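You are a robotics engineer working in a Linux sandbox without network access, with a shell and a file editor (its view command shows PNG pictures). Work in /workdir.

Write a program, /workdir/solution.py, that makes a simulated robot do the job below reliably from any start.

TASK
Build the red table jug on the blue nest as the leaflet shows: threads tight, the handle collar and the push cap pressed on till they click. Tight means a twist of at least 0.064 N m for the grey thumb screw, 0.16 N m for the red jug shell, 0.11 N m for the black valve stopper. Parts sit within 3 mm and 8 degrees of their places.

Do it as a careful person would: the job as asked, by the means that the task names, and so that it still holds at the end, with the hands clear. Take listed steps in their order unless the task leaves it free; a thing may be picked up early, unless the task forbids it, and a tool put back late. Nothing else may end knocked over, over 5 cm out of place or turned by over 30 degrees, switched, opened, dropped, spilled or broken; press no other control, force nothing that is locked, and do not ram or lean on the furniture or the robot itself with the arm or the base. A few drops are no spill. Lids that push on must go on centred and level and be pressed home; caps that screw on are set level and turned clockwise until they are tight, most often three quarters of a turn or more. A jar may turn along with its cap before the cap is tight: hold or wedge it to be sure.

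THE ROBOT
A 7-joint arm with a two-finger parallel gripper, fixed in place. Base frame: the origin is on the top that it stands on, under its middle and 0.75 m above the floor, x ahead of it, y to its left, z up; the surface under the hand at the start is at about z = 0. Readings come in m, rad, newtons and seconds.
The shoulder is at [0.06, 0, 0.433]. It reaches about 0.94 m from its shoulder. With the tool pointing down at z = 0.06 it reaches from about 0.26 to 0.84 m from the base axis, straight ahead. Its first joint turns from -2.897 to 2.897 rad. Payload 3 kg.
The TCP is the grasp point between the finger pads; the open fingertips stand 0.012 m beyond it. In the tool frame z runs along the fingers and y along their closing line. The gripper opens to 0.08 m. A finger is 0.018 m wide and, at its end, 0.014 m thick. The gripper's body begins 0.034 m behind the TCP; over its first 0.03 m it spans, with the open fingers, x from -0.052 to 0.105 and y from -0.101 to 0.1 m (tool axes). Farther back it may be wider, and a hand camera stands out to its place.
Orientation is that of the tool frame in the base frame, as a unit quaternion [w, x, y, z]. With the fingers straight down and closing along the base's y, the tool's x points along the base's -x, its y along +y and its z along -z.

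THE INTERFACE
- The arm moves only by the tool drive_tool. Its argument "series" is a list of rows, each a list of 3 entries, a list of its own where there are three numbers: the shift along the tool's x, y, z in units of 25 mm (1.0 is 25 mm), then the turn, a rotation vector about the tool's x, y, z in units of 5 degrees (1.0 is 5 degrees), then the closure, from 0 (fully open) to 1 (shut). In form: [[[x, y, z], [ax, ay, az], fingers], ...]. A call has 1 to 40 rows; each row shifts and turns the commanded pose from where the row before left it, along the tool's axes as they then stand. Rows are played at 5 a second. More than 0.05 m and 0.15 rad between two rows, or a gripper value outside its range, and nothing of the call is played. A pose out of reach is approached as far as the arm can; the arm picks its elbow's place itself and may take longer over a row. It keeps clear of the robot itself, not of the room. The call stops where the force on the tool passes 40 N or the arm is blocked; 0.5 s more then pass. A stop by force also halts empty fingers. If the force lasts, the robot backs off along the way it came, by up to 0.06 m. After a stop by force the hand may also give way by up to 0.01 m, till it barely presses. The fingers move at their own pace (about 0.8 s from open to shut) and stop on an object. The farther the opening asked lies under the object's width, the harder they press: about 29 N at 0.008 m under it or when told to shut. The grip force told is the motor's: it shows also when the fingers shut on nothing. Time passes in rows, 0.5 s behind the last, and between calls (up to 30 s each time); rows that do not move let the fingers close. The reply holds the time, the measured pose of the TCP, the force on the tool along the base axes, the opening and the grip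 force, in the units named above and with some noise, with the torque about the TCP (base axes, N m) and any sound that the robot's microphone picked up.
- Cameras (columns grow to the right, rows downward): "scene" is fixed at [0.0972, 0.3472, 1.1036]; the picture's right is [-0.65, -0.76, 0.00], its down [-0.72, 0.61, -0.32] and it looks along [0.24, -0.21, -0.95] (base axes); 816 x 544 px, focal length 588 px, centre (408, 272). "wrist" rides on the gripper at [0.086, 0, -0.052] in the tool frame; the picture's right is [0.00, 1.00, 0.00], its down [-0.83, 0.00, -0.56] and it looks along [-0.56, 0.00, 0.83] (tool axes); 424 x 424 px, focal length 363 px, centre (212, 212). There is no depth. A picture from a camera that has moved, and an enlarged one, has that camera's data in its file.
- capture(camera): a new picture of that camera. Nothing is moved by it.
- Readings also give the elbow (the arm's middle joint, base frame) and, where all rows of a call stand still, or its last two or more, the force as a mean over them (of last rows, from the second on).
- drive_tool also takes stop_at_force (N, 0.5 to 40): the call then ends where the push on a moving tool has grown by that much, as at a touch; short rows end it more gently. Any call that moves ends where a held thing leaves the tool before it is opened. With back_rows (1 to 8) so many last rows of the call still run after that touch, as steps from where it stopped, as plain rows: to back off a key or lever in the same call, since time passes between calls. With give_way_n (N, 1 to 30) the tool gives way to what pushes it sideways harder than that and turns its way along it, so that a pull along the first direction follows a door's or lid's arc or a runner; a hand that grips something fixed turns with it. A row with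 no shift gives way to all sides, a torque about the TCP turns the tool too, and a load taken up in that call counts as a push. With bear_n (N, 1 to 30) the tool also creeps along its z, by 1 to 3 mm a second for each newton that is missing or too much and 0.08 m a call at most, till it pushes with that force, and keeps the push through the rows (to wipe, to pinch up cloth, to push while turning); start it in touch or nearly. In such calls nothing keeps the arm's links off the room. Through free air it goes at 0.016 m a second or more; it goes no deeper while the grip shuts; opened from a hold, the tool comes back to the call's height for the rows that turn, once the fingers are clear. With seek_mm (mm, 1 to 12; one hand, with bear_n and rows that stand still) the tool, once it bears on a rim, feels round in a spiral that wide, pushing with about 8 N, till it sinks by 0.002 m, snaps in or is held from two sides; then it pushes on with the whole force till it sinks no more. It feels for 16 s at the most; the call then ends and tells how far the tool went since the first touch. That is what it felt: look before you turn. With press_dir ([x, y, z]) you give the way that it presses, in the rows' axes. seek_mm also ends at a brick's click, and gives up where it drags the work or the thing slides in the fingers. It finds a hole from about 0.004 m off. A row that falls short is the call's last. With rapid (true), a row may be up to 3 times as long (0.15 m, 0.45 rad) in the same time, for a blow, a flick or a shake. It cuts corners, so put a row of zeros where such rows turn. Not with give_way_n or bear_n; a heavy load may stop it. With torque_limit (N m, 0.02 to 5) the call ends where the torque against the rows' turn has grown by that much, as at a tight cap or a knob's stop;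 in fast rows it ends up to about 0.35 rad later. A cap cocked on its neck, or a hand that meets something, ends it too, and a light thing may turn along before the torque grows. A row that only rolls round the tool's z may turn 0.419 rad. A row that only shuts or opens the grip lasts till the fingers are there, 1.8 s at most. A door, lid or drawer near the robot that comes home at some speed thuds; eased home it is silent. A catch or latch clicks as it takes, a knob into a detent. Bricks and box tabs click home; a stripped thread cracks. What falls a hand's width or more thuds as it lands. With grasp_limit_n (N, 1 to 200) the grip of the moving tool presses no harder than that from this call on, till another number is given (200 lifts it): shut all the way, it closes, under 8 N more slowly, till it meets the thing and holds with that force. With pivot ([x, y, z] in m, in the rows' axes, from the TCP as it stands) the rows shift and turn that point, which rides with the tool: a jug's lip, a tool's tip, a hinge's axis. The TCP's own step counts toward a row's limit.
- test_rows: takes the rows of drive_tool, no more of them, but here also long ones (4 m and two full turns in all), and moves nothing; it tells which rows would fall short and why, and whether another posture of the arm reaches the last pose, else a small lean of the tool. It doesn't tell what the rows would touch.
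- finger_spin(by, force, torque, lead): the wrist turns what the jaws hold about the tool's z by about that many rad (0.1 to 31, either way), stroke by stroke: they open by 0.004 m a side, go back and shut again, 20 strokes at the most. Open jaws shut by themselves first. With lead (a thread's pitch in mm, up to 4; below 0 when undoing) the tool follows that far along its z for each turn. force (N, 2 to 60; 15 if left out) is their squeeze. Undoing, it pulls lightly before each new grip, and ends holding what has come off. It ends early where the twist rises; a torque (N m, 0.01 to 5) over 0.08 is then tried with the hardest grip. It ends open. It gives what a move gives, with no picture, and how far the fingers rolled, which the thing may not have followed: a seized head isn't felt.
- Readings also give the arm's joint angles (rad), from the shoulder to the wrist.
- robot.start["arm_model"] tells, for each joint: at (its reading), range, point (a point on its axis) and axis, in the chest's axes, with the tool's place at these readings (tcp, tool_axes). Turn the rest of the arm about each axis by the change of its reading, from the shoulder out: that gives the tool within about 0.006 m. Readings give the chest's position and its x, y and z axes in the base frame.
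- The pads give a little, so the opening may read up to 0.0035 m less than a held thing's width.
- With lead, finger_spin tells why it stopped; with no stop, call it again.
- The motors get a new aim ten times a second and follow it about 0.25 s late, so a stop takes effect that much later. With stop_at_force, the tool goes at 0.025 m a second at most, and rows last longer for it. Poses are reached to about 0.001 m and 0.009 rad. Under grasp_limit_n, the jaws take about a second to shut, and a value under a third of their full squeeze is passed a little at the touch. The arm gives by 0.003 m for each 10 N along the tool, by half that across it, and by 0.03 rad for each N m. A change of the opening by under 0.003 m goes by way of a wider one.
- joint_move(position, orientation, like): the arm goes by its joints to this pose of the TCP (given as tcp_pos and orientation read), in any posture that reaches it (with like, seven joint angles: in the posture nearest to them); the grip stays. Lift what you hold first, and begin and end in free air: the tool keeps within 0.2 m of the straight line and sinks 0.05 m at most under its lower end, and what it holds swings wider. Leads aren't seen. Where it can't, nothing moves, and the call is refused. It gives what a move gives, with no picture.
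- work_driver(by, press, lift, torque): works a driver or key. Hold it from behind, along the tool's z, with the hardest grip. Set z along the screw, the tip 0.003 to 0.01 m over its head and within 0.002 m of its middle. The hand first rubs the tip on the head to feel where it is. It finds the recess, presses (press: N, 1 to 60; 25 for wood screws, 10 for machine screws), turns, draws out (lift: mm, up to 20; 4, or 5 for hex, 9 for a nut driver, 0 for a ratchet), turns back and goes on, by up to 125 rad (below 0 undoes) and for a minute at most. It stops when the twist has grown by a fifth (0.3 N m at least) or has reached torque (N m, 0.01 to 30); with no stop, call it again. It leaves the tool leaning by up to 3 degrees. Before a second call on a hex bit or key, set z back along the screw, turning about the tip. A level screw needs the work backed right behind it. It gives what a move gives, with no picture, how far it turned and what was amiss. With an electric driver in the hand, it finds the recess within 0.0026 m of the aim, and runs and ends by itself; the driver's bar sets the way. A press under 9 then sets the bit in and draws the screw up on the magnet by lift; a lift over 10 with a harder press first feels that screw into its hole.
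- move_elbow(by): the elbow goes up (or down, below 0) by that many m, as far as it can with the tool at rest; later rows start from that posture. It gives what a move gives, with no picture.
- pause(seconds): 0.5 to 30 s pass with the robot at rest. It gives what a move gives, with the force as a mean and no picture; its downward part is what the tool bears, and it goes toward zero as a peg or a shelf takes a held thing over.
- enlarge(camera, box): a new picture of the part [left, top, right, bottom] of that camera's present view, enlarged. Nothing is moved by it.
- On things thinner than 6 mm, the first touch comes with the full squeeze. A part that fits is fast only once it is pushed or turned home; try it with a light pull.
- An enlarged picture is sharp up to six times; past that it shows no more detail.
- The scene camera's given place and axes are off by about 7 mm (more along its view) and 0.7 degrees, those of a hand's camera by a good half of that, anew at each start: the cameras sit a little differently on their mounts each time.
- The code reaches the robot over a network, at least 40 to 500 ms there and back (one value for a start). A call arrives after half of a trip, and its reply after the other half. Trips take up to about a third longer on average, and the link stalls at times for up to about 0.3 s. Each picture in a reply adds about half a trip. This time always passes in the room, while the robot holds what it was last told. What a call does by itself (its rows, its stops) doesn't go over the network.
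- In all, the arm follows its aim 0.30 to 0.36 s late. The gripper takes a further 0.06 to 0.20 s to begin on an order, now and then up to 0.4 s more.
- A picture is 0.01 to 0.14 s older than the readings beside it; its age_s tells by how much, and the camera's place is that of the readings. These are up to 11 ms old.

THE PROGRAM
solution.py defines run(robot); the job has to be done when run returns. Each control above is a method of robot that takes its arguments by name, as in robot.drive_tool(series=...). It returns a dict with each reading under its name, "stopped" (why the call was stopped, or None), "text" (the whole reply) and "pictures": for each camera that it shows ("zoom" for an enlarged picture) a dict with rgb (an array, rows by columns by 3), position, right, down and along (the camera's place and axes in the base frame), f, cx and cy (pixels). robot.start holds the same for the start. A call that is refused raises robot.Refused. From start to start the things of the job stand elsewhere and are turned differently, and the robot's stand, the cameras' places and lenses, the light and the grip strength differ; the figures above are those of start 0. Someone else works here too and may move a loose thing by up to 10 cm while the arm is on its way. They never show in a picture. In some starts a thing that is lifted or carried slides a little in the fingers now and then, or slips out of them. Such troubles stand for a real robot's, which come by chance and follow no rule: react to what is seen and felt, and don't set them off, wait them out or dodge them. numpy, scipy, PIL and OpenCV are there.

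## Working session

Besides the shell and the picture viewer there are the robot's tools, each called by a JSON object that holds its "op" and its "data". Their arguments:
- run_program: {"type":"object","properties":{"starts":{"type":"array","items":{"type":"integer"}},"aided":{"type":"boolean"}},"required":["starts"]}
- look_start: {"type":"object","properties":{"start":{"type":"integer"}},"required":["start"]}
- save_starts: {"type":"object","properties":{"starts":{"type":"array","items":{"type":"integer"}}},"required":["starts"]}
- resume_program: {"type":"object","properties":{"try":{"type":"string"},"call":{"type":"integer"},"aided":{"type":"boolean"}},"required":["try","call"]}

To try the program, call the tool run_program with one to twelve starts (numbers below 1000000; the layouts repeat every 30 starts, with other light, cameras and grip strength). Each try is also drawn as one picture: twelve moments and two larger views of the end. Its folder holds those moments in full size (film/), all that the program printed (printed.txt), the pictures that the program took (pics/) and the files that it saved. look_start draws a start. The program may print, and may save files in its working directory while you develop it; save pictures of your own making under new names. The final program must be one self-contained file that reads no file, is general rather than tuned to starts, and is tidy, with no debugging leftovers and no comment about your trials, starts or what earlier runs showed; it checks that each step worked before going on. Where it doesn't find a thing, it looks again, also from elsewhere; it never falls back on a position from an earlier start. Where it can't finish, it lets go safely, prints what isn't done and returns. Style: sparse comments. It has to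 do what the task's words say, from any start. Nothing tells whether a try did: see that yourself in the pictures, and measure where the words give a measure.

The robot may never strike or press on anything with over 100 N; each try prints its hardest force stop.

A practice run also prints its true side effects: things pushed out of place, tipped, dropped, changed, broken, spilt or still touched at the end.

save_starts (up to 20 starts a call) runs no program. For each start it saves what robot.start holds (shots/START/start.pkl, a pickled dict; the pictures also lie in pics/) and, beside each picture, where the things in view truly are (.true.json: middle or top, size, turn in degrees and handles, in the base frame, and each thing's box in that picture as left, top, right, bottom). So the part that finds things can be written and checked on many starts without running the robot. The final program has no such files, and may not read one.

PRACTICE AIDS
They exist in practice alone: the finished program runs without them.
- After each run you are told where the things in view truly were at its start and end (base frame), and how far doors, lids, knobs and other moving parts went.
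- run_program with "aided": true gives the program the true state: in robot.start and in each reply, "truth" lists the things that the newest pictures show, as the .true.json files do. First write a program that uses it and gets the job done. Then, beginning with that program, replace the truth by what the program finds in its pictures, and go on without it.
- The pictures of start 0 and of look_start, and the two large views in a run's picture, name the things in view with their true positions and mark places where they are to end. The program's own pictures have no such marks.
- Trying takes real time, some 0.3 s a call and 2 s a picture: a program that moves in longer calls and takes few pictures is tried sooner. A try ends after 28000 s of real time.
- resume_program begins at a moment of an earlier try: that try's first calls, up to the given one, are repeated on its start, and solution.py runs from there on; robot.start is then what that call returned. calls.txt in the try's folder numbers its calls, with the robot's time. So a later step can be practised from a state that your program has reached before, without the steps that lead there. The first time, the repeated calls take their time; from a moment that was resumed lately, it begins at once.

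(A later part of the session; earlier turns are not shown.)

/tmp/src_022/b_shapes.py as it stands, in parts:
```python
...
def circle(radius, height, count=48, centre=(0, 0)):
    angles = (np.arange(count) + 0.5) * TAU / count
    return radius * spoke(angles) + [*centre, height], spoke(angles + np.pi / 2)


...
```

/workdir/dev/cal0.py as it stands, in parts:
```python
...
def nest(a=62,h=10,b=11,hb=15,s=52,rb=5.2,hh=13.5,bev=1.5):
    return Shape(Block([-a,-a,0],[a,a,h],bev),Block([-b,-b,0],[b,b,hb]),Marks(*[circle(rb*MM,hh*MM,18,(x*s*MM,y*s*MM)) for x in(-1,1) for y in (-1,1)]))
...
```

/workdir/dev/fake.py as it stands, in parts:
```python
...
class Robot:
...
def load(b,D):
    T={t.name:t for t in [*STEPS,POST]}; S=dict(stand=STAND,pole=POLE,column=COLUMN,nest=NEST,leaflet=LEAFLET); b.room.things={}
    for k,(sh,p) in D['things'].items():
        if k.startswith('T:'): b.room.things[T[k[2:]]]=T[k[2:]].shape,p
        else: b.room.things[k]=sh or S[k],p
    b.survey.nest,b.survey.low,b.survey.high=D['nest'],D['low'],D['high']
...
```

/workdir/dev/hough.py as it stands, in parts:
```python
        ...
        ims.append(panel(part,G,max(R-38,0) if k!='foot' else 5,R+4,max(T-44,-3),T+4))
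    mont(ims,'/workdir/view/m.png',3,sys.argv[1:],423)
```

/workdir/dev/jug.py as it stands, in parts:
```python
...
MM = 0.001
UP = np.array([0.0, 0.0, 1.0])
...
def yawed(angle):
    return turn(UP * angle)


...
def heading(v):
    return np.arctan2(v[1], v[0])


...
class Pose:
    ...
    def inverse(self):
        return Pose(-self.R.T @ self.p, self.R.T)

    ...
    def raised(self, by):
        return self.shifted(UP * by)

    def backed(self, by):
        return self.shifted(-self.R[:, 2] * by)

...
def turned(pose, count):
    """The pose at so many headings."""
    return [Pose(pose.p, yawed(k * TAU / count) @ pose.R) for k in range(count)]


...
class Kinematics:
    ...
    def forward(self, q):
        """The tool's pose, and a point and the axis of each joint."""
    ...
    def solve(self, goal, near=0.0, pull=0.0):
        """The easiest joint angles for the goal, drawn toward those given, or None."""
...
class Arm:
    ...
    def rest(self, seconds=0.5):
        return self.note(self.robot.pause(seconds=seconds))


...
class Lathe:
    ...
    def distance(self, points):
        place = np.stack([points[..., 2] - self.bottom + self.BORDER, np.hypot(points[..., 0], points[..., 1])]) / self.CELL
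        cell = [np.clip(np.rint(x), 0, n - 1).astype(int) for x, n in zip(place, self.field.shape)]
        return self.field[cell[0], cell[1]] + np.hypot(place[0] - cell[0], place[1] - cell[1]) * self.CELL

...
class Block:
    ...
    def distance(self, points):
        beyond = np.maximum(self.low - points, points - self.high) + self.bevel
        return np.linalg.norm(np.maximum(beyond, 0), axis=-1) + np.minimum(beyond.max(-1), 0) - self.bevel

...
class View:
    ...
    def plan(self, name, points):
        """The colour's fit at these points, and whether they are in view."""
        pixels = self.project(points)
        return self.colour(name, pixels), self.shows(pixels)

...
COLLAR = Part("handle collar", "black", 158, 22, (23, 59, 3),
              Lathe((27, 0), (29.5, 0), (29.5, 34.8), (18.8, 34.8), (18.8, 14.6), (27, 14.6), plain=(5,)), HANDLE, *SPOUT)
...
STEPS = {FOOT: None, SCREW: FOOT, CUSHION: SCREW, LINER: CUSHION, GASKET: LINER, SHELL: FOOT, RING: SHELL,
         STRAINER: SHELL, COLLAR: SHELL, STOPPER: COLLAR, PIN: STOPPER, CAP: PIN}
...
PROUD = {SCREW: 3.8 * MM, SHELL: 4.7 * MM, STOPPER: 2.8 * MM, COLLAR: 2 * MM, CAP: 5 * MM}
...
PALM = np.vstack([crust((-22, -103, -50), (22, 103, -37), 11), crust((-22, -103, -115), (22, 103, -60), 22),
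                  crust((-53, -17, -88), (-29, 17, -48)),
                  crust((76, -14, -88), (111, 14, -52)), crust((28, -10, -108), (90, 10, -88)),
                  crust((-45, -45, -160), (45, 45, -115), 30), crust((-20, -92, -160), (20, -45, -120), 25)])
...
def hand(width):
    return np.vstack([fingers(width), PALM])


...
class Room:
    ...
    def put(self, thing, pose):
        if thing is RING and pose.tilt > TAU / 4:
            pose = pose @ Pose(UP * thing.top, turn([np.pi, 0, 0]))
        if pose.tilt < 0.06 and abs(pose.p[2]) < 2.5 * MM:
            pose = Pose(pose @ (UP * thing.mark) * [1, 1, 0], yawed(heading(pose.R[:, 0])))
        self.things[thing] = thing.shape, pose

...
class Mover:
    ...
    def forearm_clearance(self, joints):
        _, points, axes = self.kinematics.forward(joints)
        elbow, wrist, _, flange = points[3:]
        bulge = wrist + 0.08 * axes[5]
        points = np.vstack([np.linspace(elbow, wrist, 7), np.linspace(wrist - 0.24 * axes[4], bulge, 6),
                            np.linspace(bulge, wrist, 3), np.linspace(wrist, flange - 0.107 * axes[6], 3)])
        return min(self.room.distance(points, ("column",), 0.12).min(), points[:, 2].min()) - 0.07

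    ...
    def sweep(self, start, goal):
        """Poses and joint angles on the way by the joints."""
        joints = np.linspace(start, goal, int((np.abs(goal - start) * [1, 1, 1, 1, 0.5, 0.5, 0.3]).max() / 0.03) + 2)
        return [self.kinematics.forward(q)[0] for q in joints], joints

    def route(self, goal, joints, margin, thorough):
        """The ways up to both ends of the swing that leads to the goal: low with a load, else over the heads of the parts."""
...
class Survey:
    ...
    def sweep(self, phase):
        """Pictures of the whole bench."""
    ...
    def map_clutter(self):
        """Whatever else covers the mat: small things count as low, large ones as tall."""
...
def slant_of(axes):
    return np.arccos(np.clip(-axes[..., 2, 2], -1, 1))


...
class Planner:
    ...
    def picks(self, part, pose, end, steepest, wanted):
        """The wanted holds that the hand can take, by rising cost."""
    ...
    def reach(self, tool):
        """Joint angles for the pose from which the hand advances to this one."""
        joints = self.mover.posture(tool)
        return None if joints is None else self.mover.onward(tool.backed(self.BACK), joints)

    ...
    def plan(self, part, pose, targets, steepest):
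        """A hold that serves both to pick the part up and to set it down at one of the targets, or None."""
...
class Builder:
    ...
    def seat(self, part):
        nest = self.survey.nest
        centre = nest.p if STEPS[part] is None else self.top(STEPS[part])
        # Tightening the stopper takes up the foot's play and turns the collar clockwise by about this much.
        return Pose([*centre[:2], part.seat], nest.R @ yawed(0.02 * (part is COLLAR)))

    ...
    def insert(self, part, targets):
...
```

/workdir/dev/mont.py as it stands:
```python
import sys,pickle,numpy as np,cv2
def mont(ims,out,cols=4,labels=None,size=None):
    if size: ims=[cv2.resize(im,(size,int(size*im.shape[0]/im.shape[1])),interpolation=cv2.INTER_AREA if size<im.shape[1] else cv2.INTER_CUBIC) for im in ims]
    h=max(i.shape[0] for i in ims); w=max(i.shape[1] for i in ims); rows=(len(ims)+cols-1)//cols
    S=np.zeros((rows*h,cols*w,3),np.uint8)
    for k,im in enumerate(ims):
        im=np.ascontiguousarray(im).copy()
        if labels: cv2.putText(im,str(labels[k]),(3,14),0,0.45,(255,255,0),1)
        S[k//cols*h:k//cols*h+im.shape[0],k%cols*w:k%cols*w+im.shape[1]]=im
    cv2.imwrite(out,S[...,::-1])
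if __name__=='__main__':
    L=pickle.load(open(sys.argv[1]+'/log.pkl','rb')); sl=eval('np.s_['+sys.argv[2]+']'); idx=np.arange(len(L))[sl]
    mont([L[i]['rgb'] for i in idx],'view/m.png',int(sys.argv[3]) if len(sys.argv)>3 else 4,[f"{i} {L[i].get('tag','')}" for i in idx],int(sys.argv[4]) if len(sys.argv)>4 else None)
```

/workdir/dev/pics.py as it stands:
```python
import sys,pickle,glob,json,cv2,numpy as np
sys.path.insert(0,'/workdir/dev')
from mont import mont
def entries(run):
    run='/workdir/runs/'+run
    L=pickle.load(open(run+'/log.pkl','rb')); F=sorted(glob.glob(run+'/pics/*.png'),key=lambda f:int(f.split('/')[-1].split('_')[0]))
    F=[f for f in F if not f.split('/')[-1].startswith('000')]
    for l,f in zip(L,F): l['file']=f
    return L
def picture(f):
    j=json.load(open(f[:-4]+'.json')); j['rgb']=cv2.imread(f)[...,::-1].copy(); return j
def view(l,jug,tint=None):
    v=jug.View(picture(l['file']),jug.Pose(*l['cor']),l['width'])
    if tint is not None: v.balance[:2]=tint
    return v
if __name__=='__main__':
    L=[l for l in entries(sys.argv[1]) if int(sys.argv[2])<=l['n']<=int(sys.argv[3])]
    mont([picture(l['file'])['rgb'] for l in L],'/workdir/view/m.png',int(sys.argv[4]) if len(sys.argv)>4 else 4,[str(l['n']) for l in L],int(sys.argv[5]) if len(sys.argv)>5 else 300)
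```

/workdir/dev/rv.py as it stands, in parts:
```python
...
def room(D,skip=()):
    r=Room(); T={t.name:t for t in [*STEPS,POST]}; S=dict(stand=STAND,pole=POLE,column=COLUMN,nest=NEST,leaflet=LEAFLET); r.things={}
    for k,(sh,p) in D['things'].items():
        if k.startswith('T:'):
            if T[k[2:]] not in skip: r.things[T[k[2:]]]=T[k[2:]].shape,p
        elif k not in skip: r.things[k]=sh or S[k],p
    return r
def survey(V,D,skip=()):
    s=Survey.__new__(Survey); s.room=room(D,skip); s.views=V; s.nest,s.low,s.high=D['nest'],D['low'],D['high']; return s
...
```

View /workdir/runs/031_start151/film/07_1052s.png

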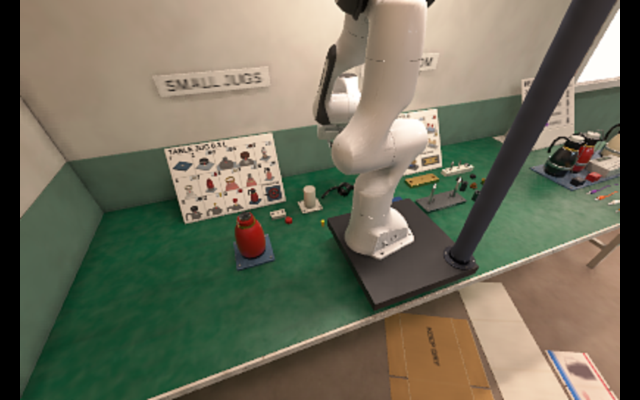

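```bash
cd /workdir; cat src/a_core.py; sed -n 1,80p src/e_plan.py; sed -n 262,282p src/h_survey.py
```

```text
"""Builds the table jug on its nest, following the leaflet."""
import collections
import contextlib
import heapq
import itertools
import re
from dataclasses import dataclass, replace
from functools import cache, cached_property

import cv2
import numpy as np
from scipy import ndimage, optimize, spatial
from scipy.spatial.transform import Rotation

MM = 0.001
UP = np.array([0.0, 0.0, 1.0])
TAU = 2 * np.pi


LOG = [print]  #D
def log(*a): LOG[0](*a)  #D
class Trouble(Exception):
    """A step didn't work."""


class NoWay(Trouble):
    """There is no room for a move."""


class Gone(Trouble):
    """A part isn't where it was."""


class Lost(Trouble):
    """A part is nowhere to be seen."""


# ---------------------------------------------------------------- geometry

def turn(vector):
    return cv2.Rodrigues(np.asarray(vector, float))[0]


def turn_of(matrix):
    return Rotation.from_matrix(matrix).as_rotvec()


def yawed(angle):
    return turn(UP * angle)


def unit(v):
    return v / np.maximum(np.linalg.norm(v, axis=-1, keepdims=True), 1e-12)


def wrap(angle, period=TAU):
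    return (angle + period / 2) % period - period / 2


def heading(v):
    return np.arctan2(v[1], v[0])


def spoke(angle):
    return np.stack([np.cos(angle), np.sin(angle), np.zeros_like(angle)], -1)


def pointing(yaw, lean=0.0):
    """Tool axes: fingers down, the camera looking toward yaw, leant about the closing line."""
    return yawed(yaw) @ np.diag([-1.0, 1.0, -1.0]) @ turn([0, lean, 0])


class Pose:
    def __init__(self, p=(0, 0, 0), R=None):
        self.p = np.array(p, float)
        self.R = np.eye(3) if R is None else np.array(R, float)

    def __matmul__(self, other):
        if isinstance(other, Pose):
            return Pose(self.p + self.R @ other.p, self.R @ other.R)
        return np.asarray(other, float) @ self.R.T + self.p

    def inverse(self):
        return Pose(-self.R.T @ self.p, self.R.T)

    def shifted(self, by):
        return Pose(self.p + by, self.R)

    def raised(self, by):
        return self.shifted(UP * by)

    def backed(self, by):
        return self.shifted(-self.R[:, 2] * by)

    def toward(self, other, share):
        return Pose(self.p + share * (other.p - self.p), self.R @ turn(share * turn_of(self.R.T @ other.R)))

    def gap(self, other):
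        return np.linalg.norm(self.p - other.p), np.linalg.norm(turn_of(self.R.T @ other.R))

    @property
    def tilt(self):
        return np.arccos(np.clip(self.R[2, 2], -1, 1))


def turned(pose, count):
    """The pose at so many headings."""
    return [Pose(pose.p, yawed(k * TAU / count) @ pose.R) for k in range(count)]


# ---------------------------------------------------------------- the arm

CAMERA_LEAN = np.arctan2(0.5617, 0.8273)
MOUNT = Pose([0.0863, 0, -0.0525], turn([0, -CAMERA_LEAN, 0]) @ turn([0, 0, np.pi / 2]))


def rolls(angles, axis):
    return Rotation.from_rotvec(np.outer(angles, np.eye(3)[axis])).as_matrix()


class Kinematics:
    def __init__(self, start):
        model, chest = start["arm_model"], np.array(start["chest position"])
        self.low, self.high = np.array(model["range"]).T
        self.points, self.axes = np.array(model["point"]) + chest, unit(np.array(model["axis"]))
        self.tool = Pose(np.array(model["tcp"]) + chest, np.array(model["tool_axes"]).T)
        self.tool, self.points, self.axes = self.forward(-np.array(model["at"]))
        self.shoulder = self.points[0]
        self.twists = (0.002 * np.sinh(np.linspace(-7.3, 7.3, 141)) + [[0], [np.pi]]).ravel()

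    def forward(self, q):
        """The tool's pose, and a point and the axis of each joint."""
        R, p = np.eye(3), np.zeros(3)
        points, axes = np.empty((7, 3)), np.empty((7, 3))
        for i, (point, axis) in enumerate(zip(self.points, self.axes)):
            points[i], axes[i] = R @ point + p, R @ axis
            R = R @ turn(axis * q[i])
            p = points[i] - R @ point
        return Pose(p, R) @ self.tool, points, axes

    def roomy(self, goal, slack=0.1):
        """Whether the elbow keeps this far from its stop, whichever way the wrist is swung."""
        upper, fore = self.points[3] - self.shoulder, self.points[5] - self.points[3]
        shoulder, wrist = goal.inverse() @ self.shoulder, self.points[5] - self.tool.p
        nearest = np.hypot(np.hypot(*shoulder[:2]) - wrist[0], shoulder[2] - wrist[2])
        return nearest > np.linalg.norm(upper + turn([0, self.high[3] - slack, 0]) @ fore)

    def postures(self, goal):
        """Joint angles that reach the goal, for angles of the last joint round those that keep the arm in one plane."""
        upper, fore = self.points[3] - self.shoulder, self.points[5] - self.points[3]
        twists = (self.twists - heading(goal.inverse() @ self.shoulder) - self.low[6]) % TAU + self.low[6]
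        hand = goal.R @ rolls(-twists, 2)
        reach = goal.p + hand @ (self.points[5] - self.tool.p) - self.shoulder
        cosine = ((reach ** 2).sum(1) - upper @ upper - fore @ fore) / (2 * np.linalg.norm(upper) * np.linalg.norm(fore))
        bend = np.arccos(np.clip(cosine, -1, 1)) + np.arctan2(*upper[::2]) - np.arctan2(*fore[::2])
        elbow = rolls(bend, 1)
        span, line, hinge = unit(upper + elbow @ fore), unit(reach), hand[:, :, 1]
        across, lean = np.cross([0, 1, 0], span), (line * hinge).sum(1)
        first = hinge - lean[:, None] * line
        swivel = -(elbow[:, :, 2] * span).sum(1) * lean / ((elbow[:, :, 2] * across).sum(1) * np.linalg.norm(first, axis=1) + 1e-9)
        found = []
        for side in (-1, 1):
            out = unit(swivel[:, None] * first + side * np.sqrt(np.maximum(1 - swivel ** 2, 0))[:, None] * np.cross(line, first))
            arm = np.stack([out, np.cross(line, out), line], -1) @ np.stack([across, np.cross(span, across), span], 1)
            wrist = (arm @ elbow).transpose(0, 2, 1) @ hand
            for sign in (-1, 1):
                found.append(np.stack([np.arctan2(sign * arm[:, 1, 2], sign * arm[:, 0, 2]), sign * np.arccos(np.clip(arm[:, 2, 2], -1, 1)),
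                                       np.arctan2(sign * arm[:, 2, 1], -sign * arm[:, 2, 0]), bend,
                                       np.arctan2(-wrist[:, 0, 1], wrist[:, 1, 1]),
                                       np.arctan2(-wrist[:, 2, 0], wrist[:, 2, 2]), twists], 1))
        q = np.array(found)[:, (cosine < 0.985) & (np.abs(swivel) < 1)].reshape(-1, 7)
        # With the upper arm upright, the first joint can do the third one's turning.
        even = np.abs(q[:, 1] * np.sin(q[:, 2])) < 0.006
        q[even, :3] = np.c_[q[:, 0] + q[:, 2], q[:, 1] * np.cos(q[:, 2]), np.zeros(len(q))][even]
        return q

    def strain(self, q):
        """How awkward a posture is. A flipped wrist, or an elbow that swings out behind, won't do."""
        slack = np.minimum(q - self.low, self.high - q)
        return (q[..., 2] ** 2 + 0.1 * q[..., 4] ** 2 + (np.maximum(0.3 - slack, 0) ** 2).sum(-1) * 6
                + np.where((slack.min(-1) < 0.07) | (np.abs(q[..., 4]) > 2) | (q[..., 1] < -0.82), np.inf, 0))

    def solve(self, goal, near=0.0, pull=0.0):
        """The easiest joint angles for the goal, drawn toward those given, or None."""
        options = self.postures(goal) if self.roomy(goal) else np.zeros((0, 7))
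        strains = self.strain(options)
        if (strains < 1.3).any():
            return options[np.argmin(np.where(strains < 1.3, strains + pull * ((options - near) ** 2).sum(1), np.inf))]
        return None


class Arm:
    def __init__(self, robot):
        self.robot = robot
        self.kinematics = Kinematics(robot.start)
        self.bias = np.zeros(3)
        self.closure = 0.0
        self.sounds = []
        self.note(robot.start)

    def note(self, reply):
        w, x, y, z = reply["orientation"]
        self.reply = reply
        self.pose = Pose(np.array(reply["tcp_pos"]) - self.bias, Rotation.from_quat([x, y, z, w]).as_matrix())
        self.joints = np.array(reply["joint angles"])
        self.width = reply["grip_width"]
        self.force = np.array(reply.get("mean force", reply["wrist_force"]))
        self.sounds += re.findall(r"\w+", str(reply.get("heard") or ""))
        return reply

    @property
    def latched(self):
        """Whether something has been heard to click on, and not to come off since."""
        return [sound for sound in ["pop", *self.sounds] if sound in ("snap", "click", "pop")][-1] != "pop"

    def drive(self, rows, **options):
        for first in range(0, len(rows), 40):
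            reply = self.note(self.robot.drive_tool(series=rows[first:first + 40], **options))
            if reply["stopped"]:
                break
        return reply

    def row(self, shift=(0, 0, 0), spin=(0, 0, 0)):
        return [(np.array(shift) / 0.025).tolist(), (np.degrees(spin) / 5).tolist(), self.closure]

    def rows(self, start, goal, step):
        length, angle = start.gap(goal)
        count = max(1, int(np.ceil(max(length / step, angle / min(0.14, 6 * step)))))
        spin = turn_of(start.R.T @ goal.R) / count
        return [self.row(start.toward(goal, i / count).R.T @ (goal.p - start.p) / count, spin) for i in range(count)]

    def glide(self, *goals, step=0.03, **options):
        legs = zip((self.pose,) + goals, goals)
        return self.drive([row for start, goal in legs for row in self.rows(start, goal, step)], **options)

    def settle(self, goal, within=0.4 * MM):
        for _ in range(4):
            length, angle = self.pose.gap(goal)
            if length < within and angle < 0.006:
                break
            self.glide(goal)

    def jump(self, goal, joints):
        x, y, z, w = Rotation.from_matrix(goal.R).as_quat().tolist()
        return self.note(self.robot.joint_move(position=(goal.p + self.bias).tolist(), orientation=[w, x, y, z],
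                                               like=joints.tolist()))

    def open_to(self, width):
        self.closure = float(np.clip(1 - width / 0.08, 0, 1))
        return self.drive([self.row()])

    def grip(self, force=200):
        self.closure = 1.0
        return self.drive([self.row()] * 2, grasp_limit_n=force)

    def rest(self, seconds=0.5):
        return self.note(self.robot.pause(seconds=seconds))
# ---------------------------------------------------------------- room and paths

def crust(low, high, spacing=15):
    """Points on the faces of a box."""
    axes = [np.linspace(a, b, int(np.ceil((b - a) / spacing)) + 1) for a, b in zip(low, high)]
    points = np.stack(np.meshgrid(*axes), -1).reshape(-1, 3)
    return points[((points == low) | (points == high)).any(1)] * MM


PALM = np.vstack([crust((-22, -103, -50), (22, 103, -37), 11), crust((-22, -103, -115), (22, 103, -60), 22),
                  crust((-53, -17, -88), (-29, 17, -48)),
                  crust((76, -14, -88), (111, 14, -52)), crust((28, -10, -108), (90, 10, -88)),
                  crust((-45, -45, -160), (45, 45, -115), 30), crust((-20, -92, -160), (20, -45, -120), 25)])
FINGER = np.vstack([crust((-9, 0, -9), (9, 14.5, 12), 7), crust((-10, 2, -22), (10, 20, -14), 10),
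                    crust((-10, 2, -37), (10, 26, -30), 12)])
FAR = 40 * MM
LIFTS = ((0, 0), (-0.025, 0), (0, 0.25), (0.04, 0), (-0.05, 0), (0, 0.5), (0.04, 0.3), (-0.1, 0), (0.08, 0.1), (0.05, 0.6),
         (-0.16, 0), (0.12, 0.4))


def fingers(width):
    one = FINGER + [0, width / 2, 0]
    return np.vstack([one, one * [1, -1, 1]])


def hand(width):
    return np.vstack([fingers(width), PALM])


def spread(poses, points):
    """The points as each of the poses places them."""
    return np.array([pose @ points for pose in poses])


class Room:
    """Where things are, as far as known."""

    def __init__(self):
        self.things = {"stand": (STAND, Pose()), "pole": (POLE, Pose()), "column": (COLUMN, Pose())}
        self.floor = 0.0

    def pose(self, name):
        return self.things[name][1]

    def near(self, point, *skip):
        """The things that may hide something at this point."""
        return [(shape, pose) for thing, (shape, pose) in self.things.items()
                if isinstance(thing, Thing) and thing not in skip and np.linalg.norm(pose @ shape.middle - point) < shape.span + 0.1]

    def in_jug(self, part):
        return part in self.things and np.linalg.norm((self.pose(part).p - self.pose("nest").p)[:2]) < 12 * MM

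    def put(self, thing, pose):
        if thing is RING and pose.tilt > TAU / 4:
            pose = pose @ Pose(UP * thing.top, turn([np.pi, 0, 0]))
        if pose.tilt < 0.06 and abs(pose.p[2]) < 2.5 * MM:
            pose = Pose(pose @ (UP * thing.mark) * [1, 1, 0], yawed(heading(pose.R[:, 0])))
        self.things[thing] = thing.shape, pose

    def distance(self, points, skip=(), far=FAR):
        flat = np.ascontiguousarray(points.reshape(-1, 3).T)
        nearest, low, high = np.full(flat.shape[1], far), flat.min(1), flat.max(1)
        for name, (shape, pose) in self.things.items():
            middle, half = pose @ shape.middle, np.abs(pose.R) @ (shape.high - shape.middle) + far
            if name not in skip and (middle + half > low).all() and (middle - half < high).all():
                local = pose.R.T @ (flat - middle[:, None])
                close = (np.abs(local) < (shape.high - shape.middle + far)[:, None]).all(0)
                if close.any():
                    nearest[close] = np.minimum(nearest[close], shape.distance(local.T[close] + shape.middle))
        return nearest.reshape(points.shape[:-1])

    def clearance(self, points, skip=()):
        return np.minimum(self.distance(points, skip), points[..., 2] - self.floor).min(-1)


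class Mover:
    """Moves the hand, with what it holds, through the room."""

    def __init__(self, arm, room):
        self.arm, self.room, self.kinematics = arm, room, arm.kinematics
                    places = self.places(near, 0.2)
                else:
                    views, places = self.sweep(attempt), self.places()
                standing = self.standing(part, views, places) if views and part is not COLLAR else []
                if views and self.hunt(part, standing + self.fallen(part, views, self.spots(part, views, places))):
                    return
        finally:
            self.room.floor = 0.0
        raise Lost(f"the {part.name} wasn't found")

    def map_clutter(self):
        """Whatever else covers the mat: small things count as low, large ones as tall."""
        cell = 3 * MM
        ground = Ground(self.views, self.nest, cell, self.room)
        within = ((ground.points[..., :2] > self.low + 0.012) & (ground.points[..., :2] < self.high + [1, -0.012])).all(-1)
        taken = ndimage.binary_opening((ground.count > 0) & (ground.mat < 0.4) & within, np.ones((3, 3)))
        tall = cv2.morphologyEx(taken.astype(np.uint8), cv2.MORPH_OPEN, np.uint8(disc(0.045, cell) > 0)) > 0
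        for name, cells, height in (("clutter", taken & (ground.count > 1), 0.024), ("tall", tall, 0.27)):
            if cells.any():
                self.room.things[name] = Shape(Heap(cells, cell, height)), self.nest
        self.ground = ground  #D
```

```bash
cd /workdir; sed -n 1,60p dev/fake.py; cat dev/again.py | head -50; python3 - <<'P'
import sys; sys.path.insert(0,'/workdir/dev')
from pics import entries
for l in entries('031_start151'):
    if 640<=l['n']<=672: print(l['n'],l['tcp'],l['quat'])
P
ls runs/031_start151 | head -40
```

```text
"""Kinematic harness: the real planning code on a fake arm with perfect sight."""
import sys,pickle,glob,time,os; sys.path.insert(0,'/workdir/dev')
import numpy as np, jug
from jug import *
np.set_printoptions(precision=2,suppress=True,linewidth=200)
from spy import fmt
LAY=pickle.load(open('/workdir/dev/layouts.pkl','rb')); BY={p.name.split()[-1]:p for p in STEPS}
BENCH={}
class Robot:
    class Refused(Exception): pass
    def __init__(s,n):
        s.start=pickle.load(open(f'/workdir/shots/{n}/start.pkl','rb')); s.K=Kinematics(s.start); s.q=np.array(s.start['joint angles']); s.pose=s.K.forward(s.q)[0]; s.w=.08; s.notes=[]; s.b=None; s.calls=0
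    def reply(s):
        s.calls+=1; x,y,z,w=Rotation.from_matrix(s.pose.R).as_quat()
        return {'tcp_pos':s.pose.p,'orientation':[w,x,y,z],'joint angles':s.q,'grip_width':s.w,'wrist_force':[0,0,0],'torque':[0,0,0],'stopped':None}
    def drive_tool(s,series,**k):
        for sh,ro,c in series:
            s.pose=s.pose@Pose(np.array(sh)*.025,turn(np.radians(np.array(ro)*5))); s.w=.08*(1-c) if c<1 else s.grip
            if any(sh) or any(ro):
                o=s.K.postures(s.pose); o=o[((o>s.K.low)&(o<s.K.high)).all(1)]
                if not len(o) or np.abs(o-s.q).max(1).min()>.6: s.notes.append(f'unreachable {fmt(s.pose.p/MM)}'); continue
                s.q=o[np.argmin(((o-s.q)**2).sum(1)+.03*np.minimum(s.K.strain(o),3))]
        return s.reply()
    def joint_move(s,position,orientation,like):
        w,x,y,z=orientation; s.pose=Pose(position,Rotation.from_quat([x,y,z,w]).as_matrix()); s.q=np.array(like); return s.reply()
    def pause(s,seconds): return s.reply()
def dump(n):
    f=[f for f in sorted(glob.glob('/workdir/runs/*/dump_room*')) if int(f.split('start')[1].split('/')[0])%30==n%30]
    return pickle.load(open(f[-1],'rb')) if f else None
def load(b,D):
    T={t.name:t for t in [*STEPS,POST]}; S=dict(stand=STAND,pole=POLE,column=COLUMN,nest=NEST,leaflet=LEAFLET); b.room.things={}
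    for k,(sh,p) in D['things'].items():
        if k.startswith('T:'): b.room.things[T[k[2:]]]=T[k[2:]].shape,p
        else: b.room.things[k]=sh or S[k],p
    b.survey.nest,b.survey.low,b.survey.high=D['nest'],D['low'],D['high']
def make(n):
    r=Robot(n); b=Builder(r); r.b=b; D=dump(n)
    if D:
        load(b,D)
        for k,p in BY.items():
            if p not in b.room.things: b.room.things[p]=p.shape,Pose(np.array(LAY[n][k]['centre'])*[1,1,0]) if k!='collar' else b.room.pose(POST)@Pose([-.004,-.0015,.0814],yawed(np.pi))
        return b
    D=dump(0); load(b,D); L=LAY[n]; V=[View(r.start['pictures'][c]) for c in('scene','wrist')]
    yaw=np.radians(round(L['leaflet']['yaw']/45)*45) if 'leaflet' in L else np.radians(BENCH.get(n,-135)); nest=Pose(spot_nest(V)[0],yawed(yaw)); move=nest@D['nest'].inverse(); T=b.room.things
    for k in('nest','walls','clutter',POST): T[k]=T[k][0],move@T[k][1]
    T.pop('tall',None); b.survey.nest=nest; T['camera']=T['camera'][0],V[0].camera
    T['leaflet']=(LEAFLET,move@T['leaflet'][1]) if 'leaflet' not in L else (LEAFLET,Pose(np.array(L['leaflet']['centre'])*[1,1,0],yawed(np.radians(L['leaflet']['yaw'])))@Pose([0,-.096,0]))
    for k,p in BY.items():
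        if k!='collar': T[p]=p.shape,Pose(np.array(L[k]['centre'])*[1,1,0],yawed(np.radians(L[k]['yaw'])))
    T[COLLAR]=COLLAR.shape,T[POST][1]@Pose([-.004,-.0015,.0814],yawed(np.pi))
    return b
def patch():
    Eyes.shoot=lambda s,*a:True; jug.refit=lambda v,sh,pose,*a,**k:(pose,.6); jug.as_seen=lambda *a:None; jug.socket_heading=lambda v,p:p
    pick=Hands.pick
    def pick2(s,part,hold): s.arm.robot.grip=hold.width; pick(s,part,hold)
    Hands.pick=pick2
    def lower(s,height,step=0,force=0):
        p=s.part; c=s.carried; on=np.linalg.norm((c.p-s.room.pose('nest').p)[:2])<.01
        rest=p.seat+PROUD.get(p,0)*(p not in CLICKS) if on else c.p[2]-(c@p.shape.surface[0])[:,2].min()
        s.arm.glide(s.arm.pose.raised(max(height,rest)-c.p[2])); return True
"""Resumes a try at the start of a step: restores the Builder from that try's dumps and log."""
import sys,pickle,glob,re; sys.path.insert(0,'/workdir/dev')
import numpy as np, jug, spy
from jug import *
T={t.name:t for t in [*STEPS,POST]}; S=dict(stand=STAND,pole=POLE,column=COLUMN,nest=NEST,leaflet=LEAFLET)
def nums(s): return np.array([float(x) for x in re.findall(r'-?\d+\.?\d*',s)])
def where(run,name):
    """last moving call before the step"""
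    n,t=[(int(l.split()[1][1:]),float(l.split()[0])) for l in open(f'/workdir/runs/{run}/log.txt') if '=====' in l and l.strip().endswith(name)][0]
    C=[l.split() for l in open(f'/workdir/runs/{run}/calls.txt') if l[0].isdigit()]
    c=[c for c in C if float(c[1])<=t+.51 and c[3] in('drive_tool','joint_move','pause')][-1]
    return n,int(c[0]),float(c[1])
def restore(b,run,name):
    n,_,_=where(run,name); d=f'/workdir/runs/{run}'; f=glob.glob(f'{d}/dump_step_{n}.pkl')
    D=pickle.load(open((f or glob.glob(d+'/dump_room*'))[0],'rb')); b.room.things={}
    for k,(sh,p) in D['things'].items():
        if k.startswith('T:'): b.room.things[T[k[2:]]]=T[k[2:]].shape,p
        else: b.room.things[k]=sh or S[k],p
    b.survey.nest,b.survey.low,b.survey.high,b.eyes.tint=D['nest'],D['low'],D['high'],D['tint']
    L=[l for l in pickle.load(open(d+'/log.pkl','rb')) if l['n']<=n]; b.eyes.correction=Pose(*L[-1]['cor'])
    lines=[l for l in open(d+'/log.txt') if l[0].isdigit() and int(l.split()[1][1:])<=n]
    b.arm.bias=nums([l for l in lines if ' cal ' in l][-1].split('[')[-1])*MM
    b.built=list(itertools.takewhile(lambda p:not p.name.endswith(name),STEPS))
    if not f:
        for p in b.built:
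            v=[l for l in lines if ' inspect '+p.name in l][-1].split('['); foot,top=nums(v[1])[:3]*MM,nums(v[2])[:3]*MM
            axis=unit(top-foot); b.room.put(p,Pose(foot,turn(np.cross(UP,axis))@b.survey.nest.R))
        for p in b.loose():
            if any(' move '+p.name in l for l in lines):
                t=[t for l in L for t in l['truth'] or () if t['name'].endswith(p.name)][-1]; b.room.things.pop(p,None); b.last_seen[p]=np.array(t['centre'])
def go(robot,cases,body=None):
    run,first,last=min(cases,key=lambda c:abs(where(c[0],c[1])[2]-robot.start['time']))
    def f(s):
        s.start=pickle.load(open(f"/workdir/shots/{run.split('start')[1]}/start.pkl",'rb')); s.start.pop('truth',None); s.limit+=1000
        b=Builder(s); restore(b,run,first); b.arm.rest(); print(run)
        if body: return body(b,s)
        for part in b.loose():
            log('=====',part.name); b.install(part); b.built.append(part)
            if part.name.endswith(last): break
    spy.go(robot,jug,f)
if __name__=='__main__':
    for r in sys.argv[2:]: print(r,where(r,sys.argv[1]))
641 [-0.0532, -0.3575, 0.3086] [-0.172, 0.009, 0.985, 0.004]
644 [-0.0384, -0.2818, 0.3003] [-0.082, 0.61, 0.786, 0.063]
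647 [0.0116, -0.3415, 0.3087] [-0.044, 0.952, 0.251, 0.17]
650 [0.0708, -0.3452, 0.2198] [0.003, 0.992, 0.126, 0.001]
653 [-0.0092, -0.3552, 0.2359] [-0.127, 0.668, 0.723, 0.122]
656 [-0.0903, -0.3574, 0.2195] [0.0, 0.046, 0.999, 0.001]
659 [-0.023, -0.4162, 0.2294] [-0.058, -0.609, 0.79, -0.048]
669 [-0.0244, -0.3446, 0.0888] [0.054, 0.944, 0.326, 0.015]
671 [-0.0229, -0.3512, 0.0586] [0.066, 0.942, 0.328, 0.03]
calls.txt
dump_room_84.pkl
dump_step_1248.pkl
dump_step_130.pkl
dump_step_1369.pkl
dump_step_240.pkl
dump_step_278.pkl
dump_step_361.pkl
dump_step_394.pkl
dump_step_518.pkl
dump_step_553.pkl
dump_step_583.pkl
dump_step_84.pkl
film
film.png
log.pkl
log.txt
pics
printed.txt
solution.py
```

{"op": "save_starts", "data": {"starts": [151,159,177,163,165,152,169]}}

```text
shots/151: start.pkl, pics/000_scene.true.json, pics/000_wrist.true.json
shots/159: start.pkl, pics/000_scene.true.json, pics/000_wrist.true.json
shots/177: start.pkl, pics/000_scene.true.json, pics/000_wrist.true.json
shots/163: start.pkl, pics/000_scene.true.json, pics/000_wrist.true.json
shots/165: start.pkl, pics/000_scene.true.json, pics/000_wrist.true.json
shots/152: start.pkl, pics/000_scene.true.json, pics/000_wrist.true.json
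shots/169: start.pkl, pics/000_scene.true.json, pics/000_wrist.true.json
```

```bash
cd /workdir; cat > /tmp/t7.py <<'P'
import sys,pickle; sys.path.insert(0,'/workdir/dev')
import fake
from fake import *
r=Robot(151); b=Builder(r); r.b=b; D=pickle.load(open('/workdir/runs/031_start151/dump_step_583.pkl','rb')); load(b,D)
old=b.room.pose(COLLAR); yaw=heading([.4,-.92])-heading(old.R[:,2])
pose=Pose(np.array([-11.76,-348.03,29.6])*MM,yawed(yaw)@old.R); b.room.put(COLLAR,pose)
w,x,y,z=[-0.058, -0.609, 0.79, -0.048]; r.pose=Pose([-0.023,-0.4162,0.2294],Rotation.from_quat([x,y,z,w]).as_matrix()); r.q=r.K.solve(r.pose); b.arm.rest(); print('start q',r.q)
b.built=list(STEPS)[:8]
T=turned(b.seat(COLLAR).raised(PROUD[COLLAR]),24)
h=b.planner.plan(COLLAR,pose,T,1.75); print(slant_of(pose.R@h.tool.R),h.spot)
b.planner.shunned=[pose.R@h.tool.R,old.R@h.tool.R]
h=b.planner.plan(COLLAR,pose,T,1.75); print(slant_of(pose.R@h.tool.R),h.spot)
goal=(pose@h.stance).backed(.05); j=b.planner.reach(pose@h.stance); print('goal',goal.p,j)
(up,q0),(down,q1)=b.mover.route(goal,j,.016,True); print([p.p for p in up],[p.p for p in down],q0,q1)
poses,ang=b.mover.sweep(q0,q1)
for p,q in list(zip(poses,ang))[::5]:
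    pts=p@hand(.07); _,P,A=r.K.forward(q)
    def seg(a,c,pts):
        t=np.clip((pts-a)@(c-a)/((c-a)@(c-a)),0,1); return np.linalg.norm(pts-a-t[:,None]*(c-a),axis=1).min()*1000
    print(q,p.p*1000,{(k if isinstance(k,str) else k.name):round(float(s.distance(pl.inverse()@pts).min()*1000)) for k,(s,pl) in b.room.things.items() if s.distance(pl.inverse()@pts).min()<.06},'fore',round(b.mover.forearm_clearance(q)*1000),'upper',round(seg(P[0],P[3],pts)),'forearm',round(seg(P[3],P[5],p@PALM[PALM[:,0]>.025])))
P
python3 /tmp/t7.py
```

```text
start q [-1.77  0.02  0.    2.75  0.    0.23 -3.08]
0.047631731247621246 [0.   0.   0.01]
0.047631731247621246 [0.   0.   0.01]
goal [-0.01 -0.36  0.09] [-1.68  0.45 -0.13  2.72 -0.4  -0.02 -3.38]
[array([-0.02, -0.42,  0.23])] [array([-0.01, -0.36,  0.09])] [-1.77  0.02  0.    2.75  0.    0.23 -3.08] [-1.68  0.45 -0.13  2.72 -0.4  -0.02 -3.38]
[-1.77  0.02  0.    2.75  0.    0.23 -3.08] [ -22.1  -416.36  229.39] {} fore 50 upper 356 forearm 141
[-1.74  0.16 -0.04  2.74 -0.13  0.14 -3.18] [ -19.75 -403.82  181.04] {} fore 50 upper 358 forearm 142
[-1.71  0.3  -0.09  2.73 -0.27  0.06 -3.28] [ -13.98 -384.33  133.53] {} fore 50 upper 353 forearm 140
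[-1.68  0.45 -0.13  2.72 -0.4  -0.02 -3.38] [  -5.49 -357.17   88.15] {'post': 36, 'handle collar': 29} fore 50 upper 350 forearm 139
```

```bash
cd /workdir; python3 - <<'P'
s=open('/tmp/t7.py').read()
a=s.index("h=b.planner.plan"); c=s.index("goal=(pose@h.stance)")
body=s[c:]
s=s[:a]+'''
H=[h for c,h in b.planner.picks(COLLAR,pose,T[0],1.75,lambda h:abs(slant_of(pose.R@h.tool.R)-1)<.02 and abs(slant_of(T[0].R@h.tool.R)-.59)<.02)]
print(len(H))
seen=set()
for h in H:
    k=tuple(np.round(h.tool.R.ravel(),2))
    if k in seen: continue
    seen.add(k); print(h.spot*1000,h.tool.p*1000)
'''+''.join('    '+l+'\n' for l in body.splitlines())
open('/tmp/t8.py','w').write(s)
P
python3 /tmp/t8.py
```

```text
start q [-1.77  0.02  0.    2.75  0.    0.23 -3.08]
0
```

```bash
cd /workdir; sed -i 's/<.02 and abs/<.04 and abs/; s/-.59)<.02/-.59)<.04/' /tmp/t8.py; sed -i 's/^H=\[h for c,h in b.planner.picks/H=[h for c,h in b.planner.candidates(COLLAR,pose,T[0],1.75) if abs(slant_of(pose.R@h.tool.R)-1)<.02 and abs(slant_of(T[0].R@h.tool.R)-.59)<.02 and abs(h.spot[2]-.023)<1e-4 and b.planner.reach(pose@h.stance) is not None] or [h for c,h in b.planner.picks/' /tmp/t8.py; python3 /tmp/t8.py
```

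```text
start q [-1.77  0.02  0.    2.75  0.    0.23 -3.08]
0
```

```bash
cd /workdir; python3 - <<'P'
s=open('/tmp/t8.py').read()
s=s.replace("yaw=heading([.4,-.92])-heading(old.R[:,2])","print(old.R); spin=heading(old.R[2])-heading([.4,-.92]); yaw=np.radians(-32)").replace("yawed(yaw)@old.R)","yawed(yaw)@old.R@yawed(spin))").replace("b.built=","print(pose.R);b.built=")
open('/tmp/t8.py','w').write(s)
P
python3 /tmp/t8.py
```

```text
[[-0.9   0.3   0.32]
 [ 0.31 -0.07  0.95]
 [ 0.31  0.95 -0.03]]
start q [-1.77  0.02  0.    2.75  0.    0.23 -3.08]
[[ 0.59  0.23  0.77]
 [-0.7  -0.33  0.63]
 [ 0.4  -0.92 -0.03]]
0
```

```bash
cd /workdir; python3 - <<'P'
s=open('/tmp/t8.py').read()
s=s.replace("yaw=np.radians(-32)","yaw=min(np.arange(0,TAU,.01),key=lambda a:np.linalg.norm((np.array([-11.76,-348.03,29.6])+yawed(a)@old.R@yawed(spin)@[-18,0,-19]-[13,-349,24])[:2]))").replace("<.02 and","<.05 and")
open('/tmp/t8.py','w').write(s)
P
python3 /tmp/t8.py
```

```text
[[-0.9   0.3   0.32]
 [ 0.31 -0.07  0.95]
 [ 0.31  0.95 -0.03]]
start q [-1.77  0.02  0.    2.75  0.    0.23 -3.08]
[[-0.58 -0.23 -0.78]
 [ 0.71  0.33 -0.62]
 [ 0.4  -0.92 -0.03]]
15
[ 0.  0. 23.] [ 0.57 -1.57 25.49]
goal [-0.06 -0.39  0.06] [-2.03  0.9   0.    1.85  0.34  1.38  0.22]
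[array([-0.02, -0.42,  0.23])] [array([-0.06, -0.39,  0.06])] [-1.77  0.02  0.    2.75  0.    0.23 -3.08] [-2.03  0.9   0.    1.85  0.34  1.38  0.22]
[-1.77  0.02  0.    2.75  0.    0.23 -3.08] [ -22.1  -416.36  229.39] {} fore 50 upper 356 forearm 141
[-1.8   0.15  0.    2.62  0.05  0.4  -2.59] [ -39.9  -419.58  198.65] {} fore 50 upper 371 forearm 129
[-1.84  0.28  0.    2.48  0.1   0.57 -2.11] [ -53.27 -418.87  168.73] {'walls': 48} fore 50 upper 374 forearm 106
[-1.88  0.41  0.    2.35  0.15  0.73 -1.62] [ -62.16 -415.29  140.39] {'walls': 39} fore 44 upper 387 forearm 81
[-1.92  0.54  0.    2.22  0.2   0.9  -1.14] [ -66.9  -409.86  114.26] {'walls': 56} fore 27 upper 401 forearm 59
[-1.96  0.67  0.    2.09  0.25  1.07 -0.65] [ -68.13 -403.46   90.84] {'handle collar': 49} fore 16 upper 410 forearm 54
[-2.    0.8   0.    1.96  0.3   1.24 -0.16] [ -66.69 -396.73   70.5 ] {'walls': 53, 'handle collar': 32} fore 8 upper 393 forearm 63
[ 0.  0. 23.] [ 0.83 -1.44 25.49]
goal [-0.07 -0.39  0.06] [-2.05  0.89 -0.01  1.89  0.42  1.35  0.03]
[array([-0.02, -0.42,  0.23])] [array([-0.07, -0.39,  0.06]), array([-0.07, -0.39,  0.08])] [-1.77  0.02  0.    2.75  0.    0.23 -3.08] [-2.07  0.82  0.    1.93  0.41  1.37  0.05]
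[-1.77  0.02  0.    2.75  0.    0.23 -3.08] [ -22.1  -416.36  229.39] {} fore 50 upper 356 forearm 141
[-1.81  0.14  0.    2.62  0.06  0.41 -2.59] [ -42.61 -415.81  198.56] {} fore 50 upper 369 forearm 129
[-1.86  0.27  0.    2.49  0.13  0.59 -2.1 ] [ -57.15 -411.61  169.63] {'walls': 55} fore 50 upper 369 forearm 106
[-1.91  0.39  0.    2.36  0.19  0.76 -1.61] [ -65.94 -405.49  143.42] {'walls': 50} fore 50 upper 382 forearm 80
[-1.95  0.52  0.    2.24  0.26  0.94 -1.13] [ -69.78 -398.99  120.58] {} fore 39 upper 397 forearm 59
[-2.    0.65  0.    2.11  0.32  1.12 -0.64] [ -69.91 -393.27  101.56] {'handle collar': 54} fore 32 upper 399 forearm 54
[-2.05  0.77  0.    1.98  0.38  1.3  -0.15] [ -67.93 -389.03   86.58] {'handle collar': 34} fore 15 upper 386 forearm 63
[ 0.  0. 23.] [ 0.29 -1.64 25.49]
goal [-0.06 -0.4   0.06] [-2.    0.93  0.01  1.8   0.27  1.43  0.41]
[array([-0.02, -0.42,  0.23]), array([-0.02, -0.42,  0.56])] [array([-0.06, -0.4 ,  0.06]), array([-0.06, -0.4 ,  0.56])] [-1.77 -0.52  0.    2.29 -0.    1.22 -3.08] [-1.79  0.18 -0.27  1.58  0.36  2.38  0.63]
[-1.77 -0.52  0.    2.29 -0.    1.22 -3.08] [ -23.01 -416.18  561.06] {} fore 50 upper 395 forearm 141
[-1.77 -0.43 -0.04  2.2   0.05  1.37 -2.59] [ -30.88 -413.96  552.5 ] {} fore 50 upper 378 forearm 129
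[-1.77 -0.34 -0.07  2.11  0.09  1.52 -2.1 ] [ -36.96 -410.79  546.45] {} fore 50 upper 341 forearm 106
[-1.78 -0.24 -0.11  2.01  0.14  1.68 -1.61] [ -41.75 -407.2   543.18] {'walls': 53} fore 50 upper 330 forearm 80
[-1.78 -0.15 -0.14  1.92  0.19  1.83 -1.13] [ -45.76 -403.65  542.72] {'walls': 60} fore 45 upper 323 forearm 59
[-1.78 -0.06 -0.18  1.83  0.24  1.98 -0.64] [ -49.49 -400.51  544.95] {} fore 28 upper 314 forearm 54
[-1.79  0.03 -0.22  1.73  0.28  2.13 -0.15] [ -53.36 -398.01  549.58] {'walls': 57} fore 13 upper 285 forearm 63
[-1.79  0.13 -0.25  1.64  0.33  2.28  0.34] [ -57.69 -396.32  556.26] {'walls': 46} fore 0 upper 272 forearm 59
[ 0.  0. 23.] [ 1.07 -1.28 25.49]
goal [-0.07 -0.38  0.06] [-2.12  0.88  0.01  1.92  0.47  1.34 -0.15]
[array([-0.02, -0.42,  0.23])] [array([-0.07, -0.38,  0.06]), array([-0.07, -0.38,  0.08])] [-1.77  0.02  0.    2.75  0.    0.23 -3.08] [-2.14  0.82  0.03  1.95  0.46  1.36 -0.13]
[-1.77  0.02  0.    2.75  0.    0.23 -3.08] [ -22.1  -416.36  229.39] {} fore 50 upper 356 forearm 141
[-1.83  0.15  0.    2.61  0.08  0.42 -2.59] [ -45.95 -413.4   195.66] {} fore 50 upper 370 forearm 129
[-1.89  0.28  0.01  2.48  0.15  0.6  -2.1 ] [ -61.99 -406.61  164.33] {'walls': 59} fore 50 upper 369 forearm 106
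[-1.95  0.42  0.01  2.35  0.23  0.79 -1.6 ] [ -70.72 -398.48  136.47] {'walls': 58} fore 50 upper 381 forearm 80
[-2.01  0.55  0.02  2.22  0.3   0.98 -1.11] [ -73.51 -391.13  112.92] {} fore 49 upper 398 forearm 58
[-2.07  0.69  0.02  2.09  0.38  1.17 -0.62] [ -72.47 -386.03   94.24] {'handle collar': 42} fore 35 upper 396 forearm 54
[-2.14  0.82  0.03  1.95  0.46  1.36 -0.13] [ -70.09 -383.79   80.67] {'handle collar': 24} fore 23 upper 383 forearm 63
```

```bash
cd /workdir; sed -n '/class Heap/,/^class Marks/p' src/b_shapes.py; cat > /tmp/t9.py <<'P'
import sys; sys.path.insert(0,'/workdir/dev')
from rv import *
ims=[]
for run in sys.argv[1:]:
    V,D,L=load(run); s=survey(V,D,('clutter','tall')); s.map_clutter(); g=s.ground
    im=np.zeros((*g.count.shape,3),np.uint8); im[g.count>0]=(90,90,90); im[(g.count>0)&(g.mat>=.4)]=(40,120,40)
    P=s.nest@g.points
    for k,c,z in(('clutter',(0,200,255),.01),('tall',(0,0,255),.1),('walls',(200,100,100),.1),('stand',(255,255,255),.05),('leaflet',(255,0,255),.005)):
        if k in s.room.things:
            sh,p=s.room.things[k]; d=sh.distance(p.inverse()@(P+z*UP).reshape(-1,3)).reshape(P.shape[:2]); im[d<=0]=np.array(c)*.6+im[d<=0]*.4
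    for t,(sh,p) in s.room.things.items():
        if isinstance(t,Thing):
            q=(s.nest.inverse()@p.p)[:2]/.003+270; cv2.circle(im,(int(q[1]),int(q[0])),6,(255,255,0),1)
    im=np.ascontiguousarray(im.transpose(1,0,2)[::-1])[90:400]; cv2.putText(im,run,(5,300),0,.5,(255,255,255)); ims.append(im)
ims+=[ims[0]*0]*(-len(ims)%3)
cv2.imwrite('/workdir/view/m.png',np.vstack([np.hstack(ims[i:i+3]) for i in range(0,len(ims),3)]))
P
python3 /tmp/t9.py 031_start{151,152,154,156,162,163,165,169,172}
```

```text
class Heap:
    """The cells of a plan that are taken, up to a height."""

    def __init__(self, taken, cell, height):
        self.cell, self.field = cell, (ndimage.distance_transform_edt(~taken) - 0.5) * cell
        self.high = np.array([len(taken) // 2 * cell] * 2 + [height])
        self.low = self.high * [-1, -1, 0]

    def distance(self, points):
        cells = np.clip(np.rint((points - self.low) / self.cell), 0, len(self.field) - 1).astype(int)
        return np.maximum(self.field[cells[..., 0], cells[..., 1]], points[..., 2] - self.high[2])


class Marks:
```

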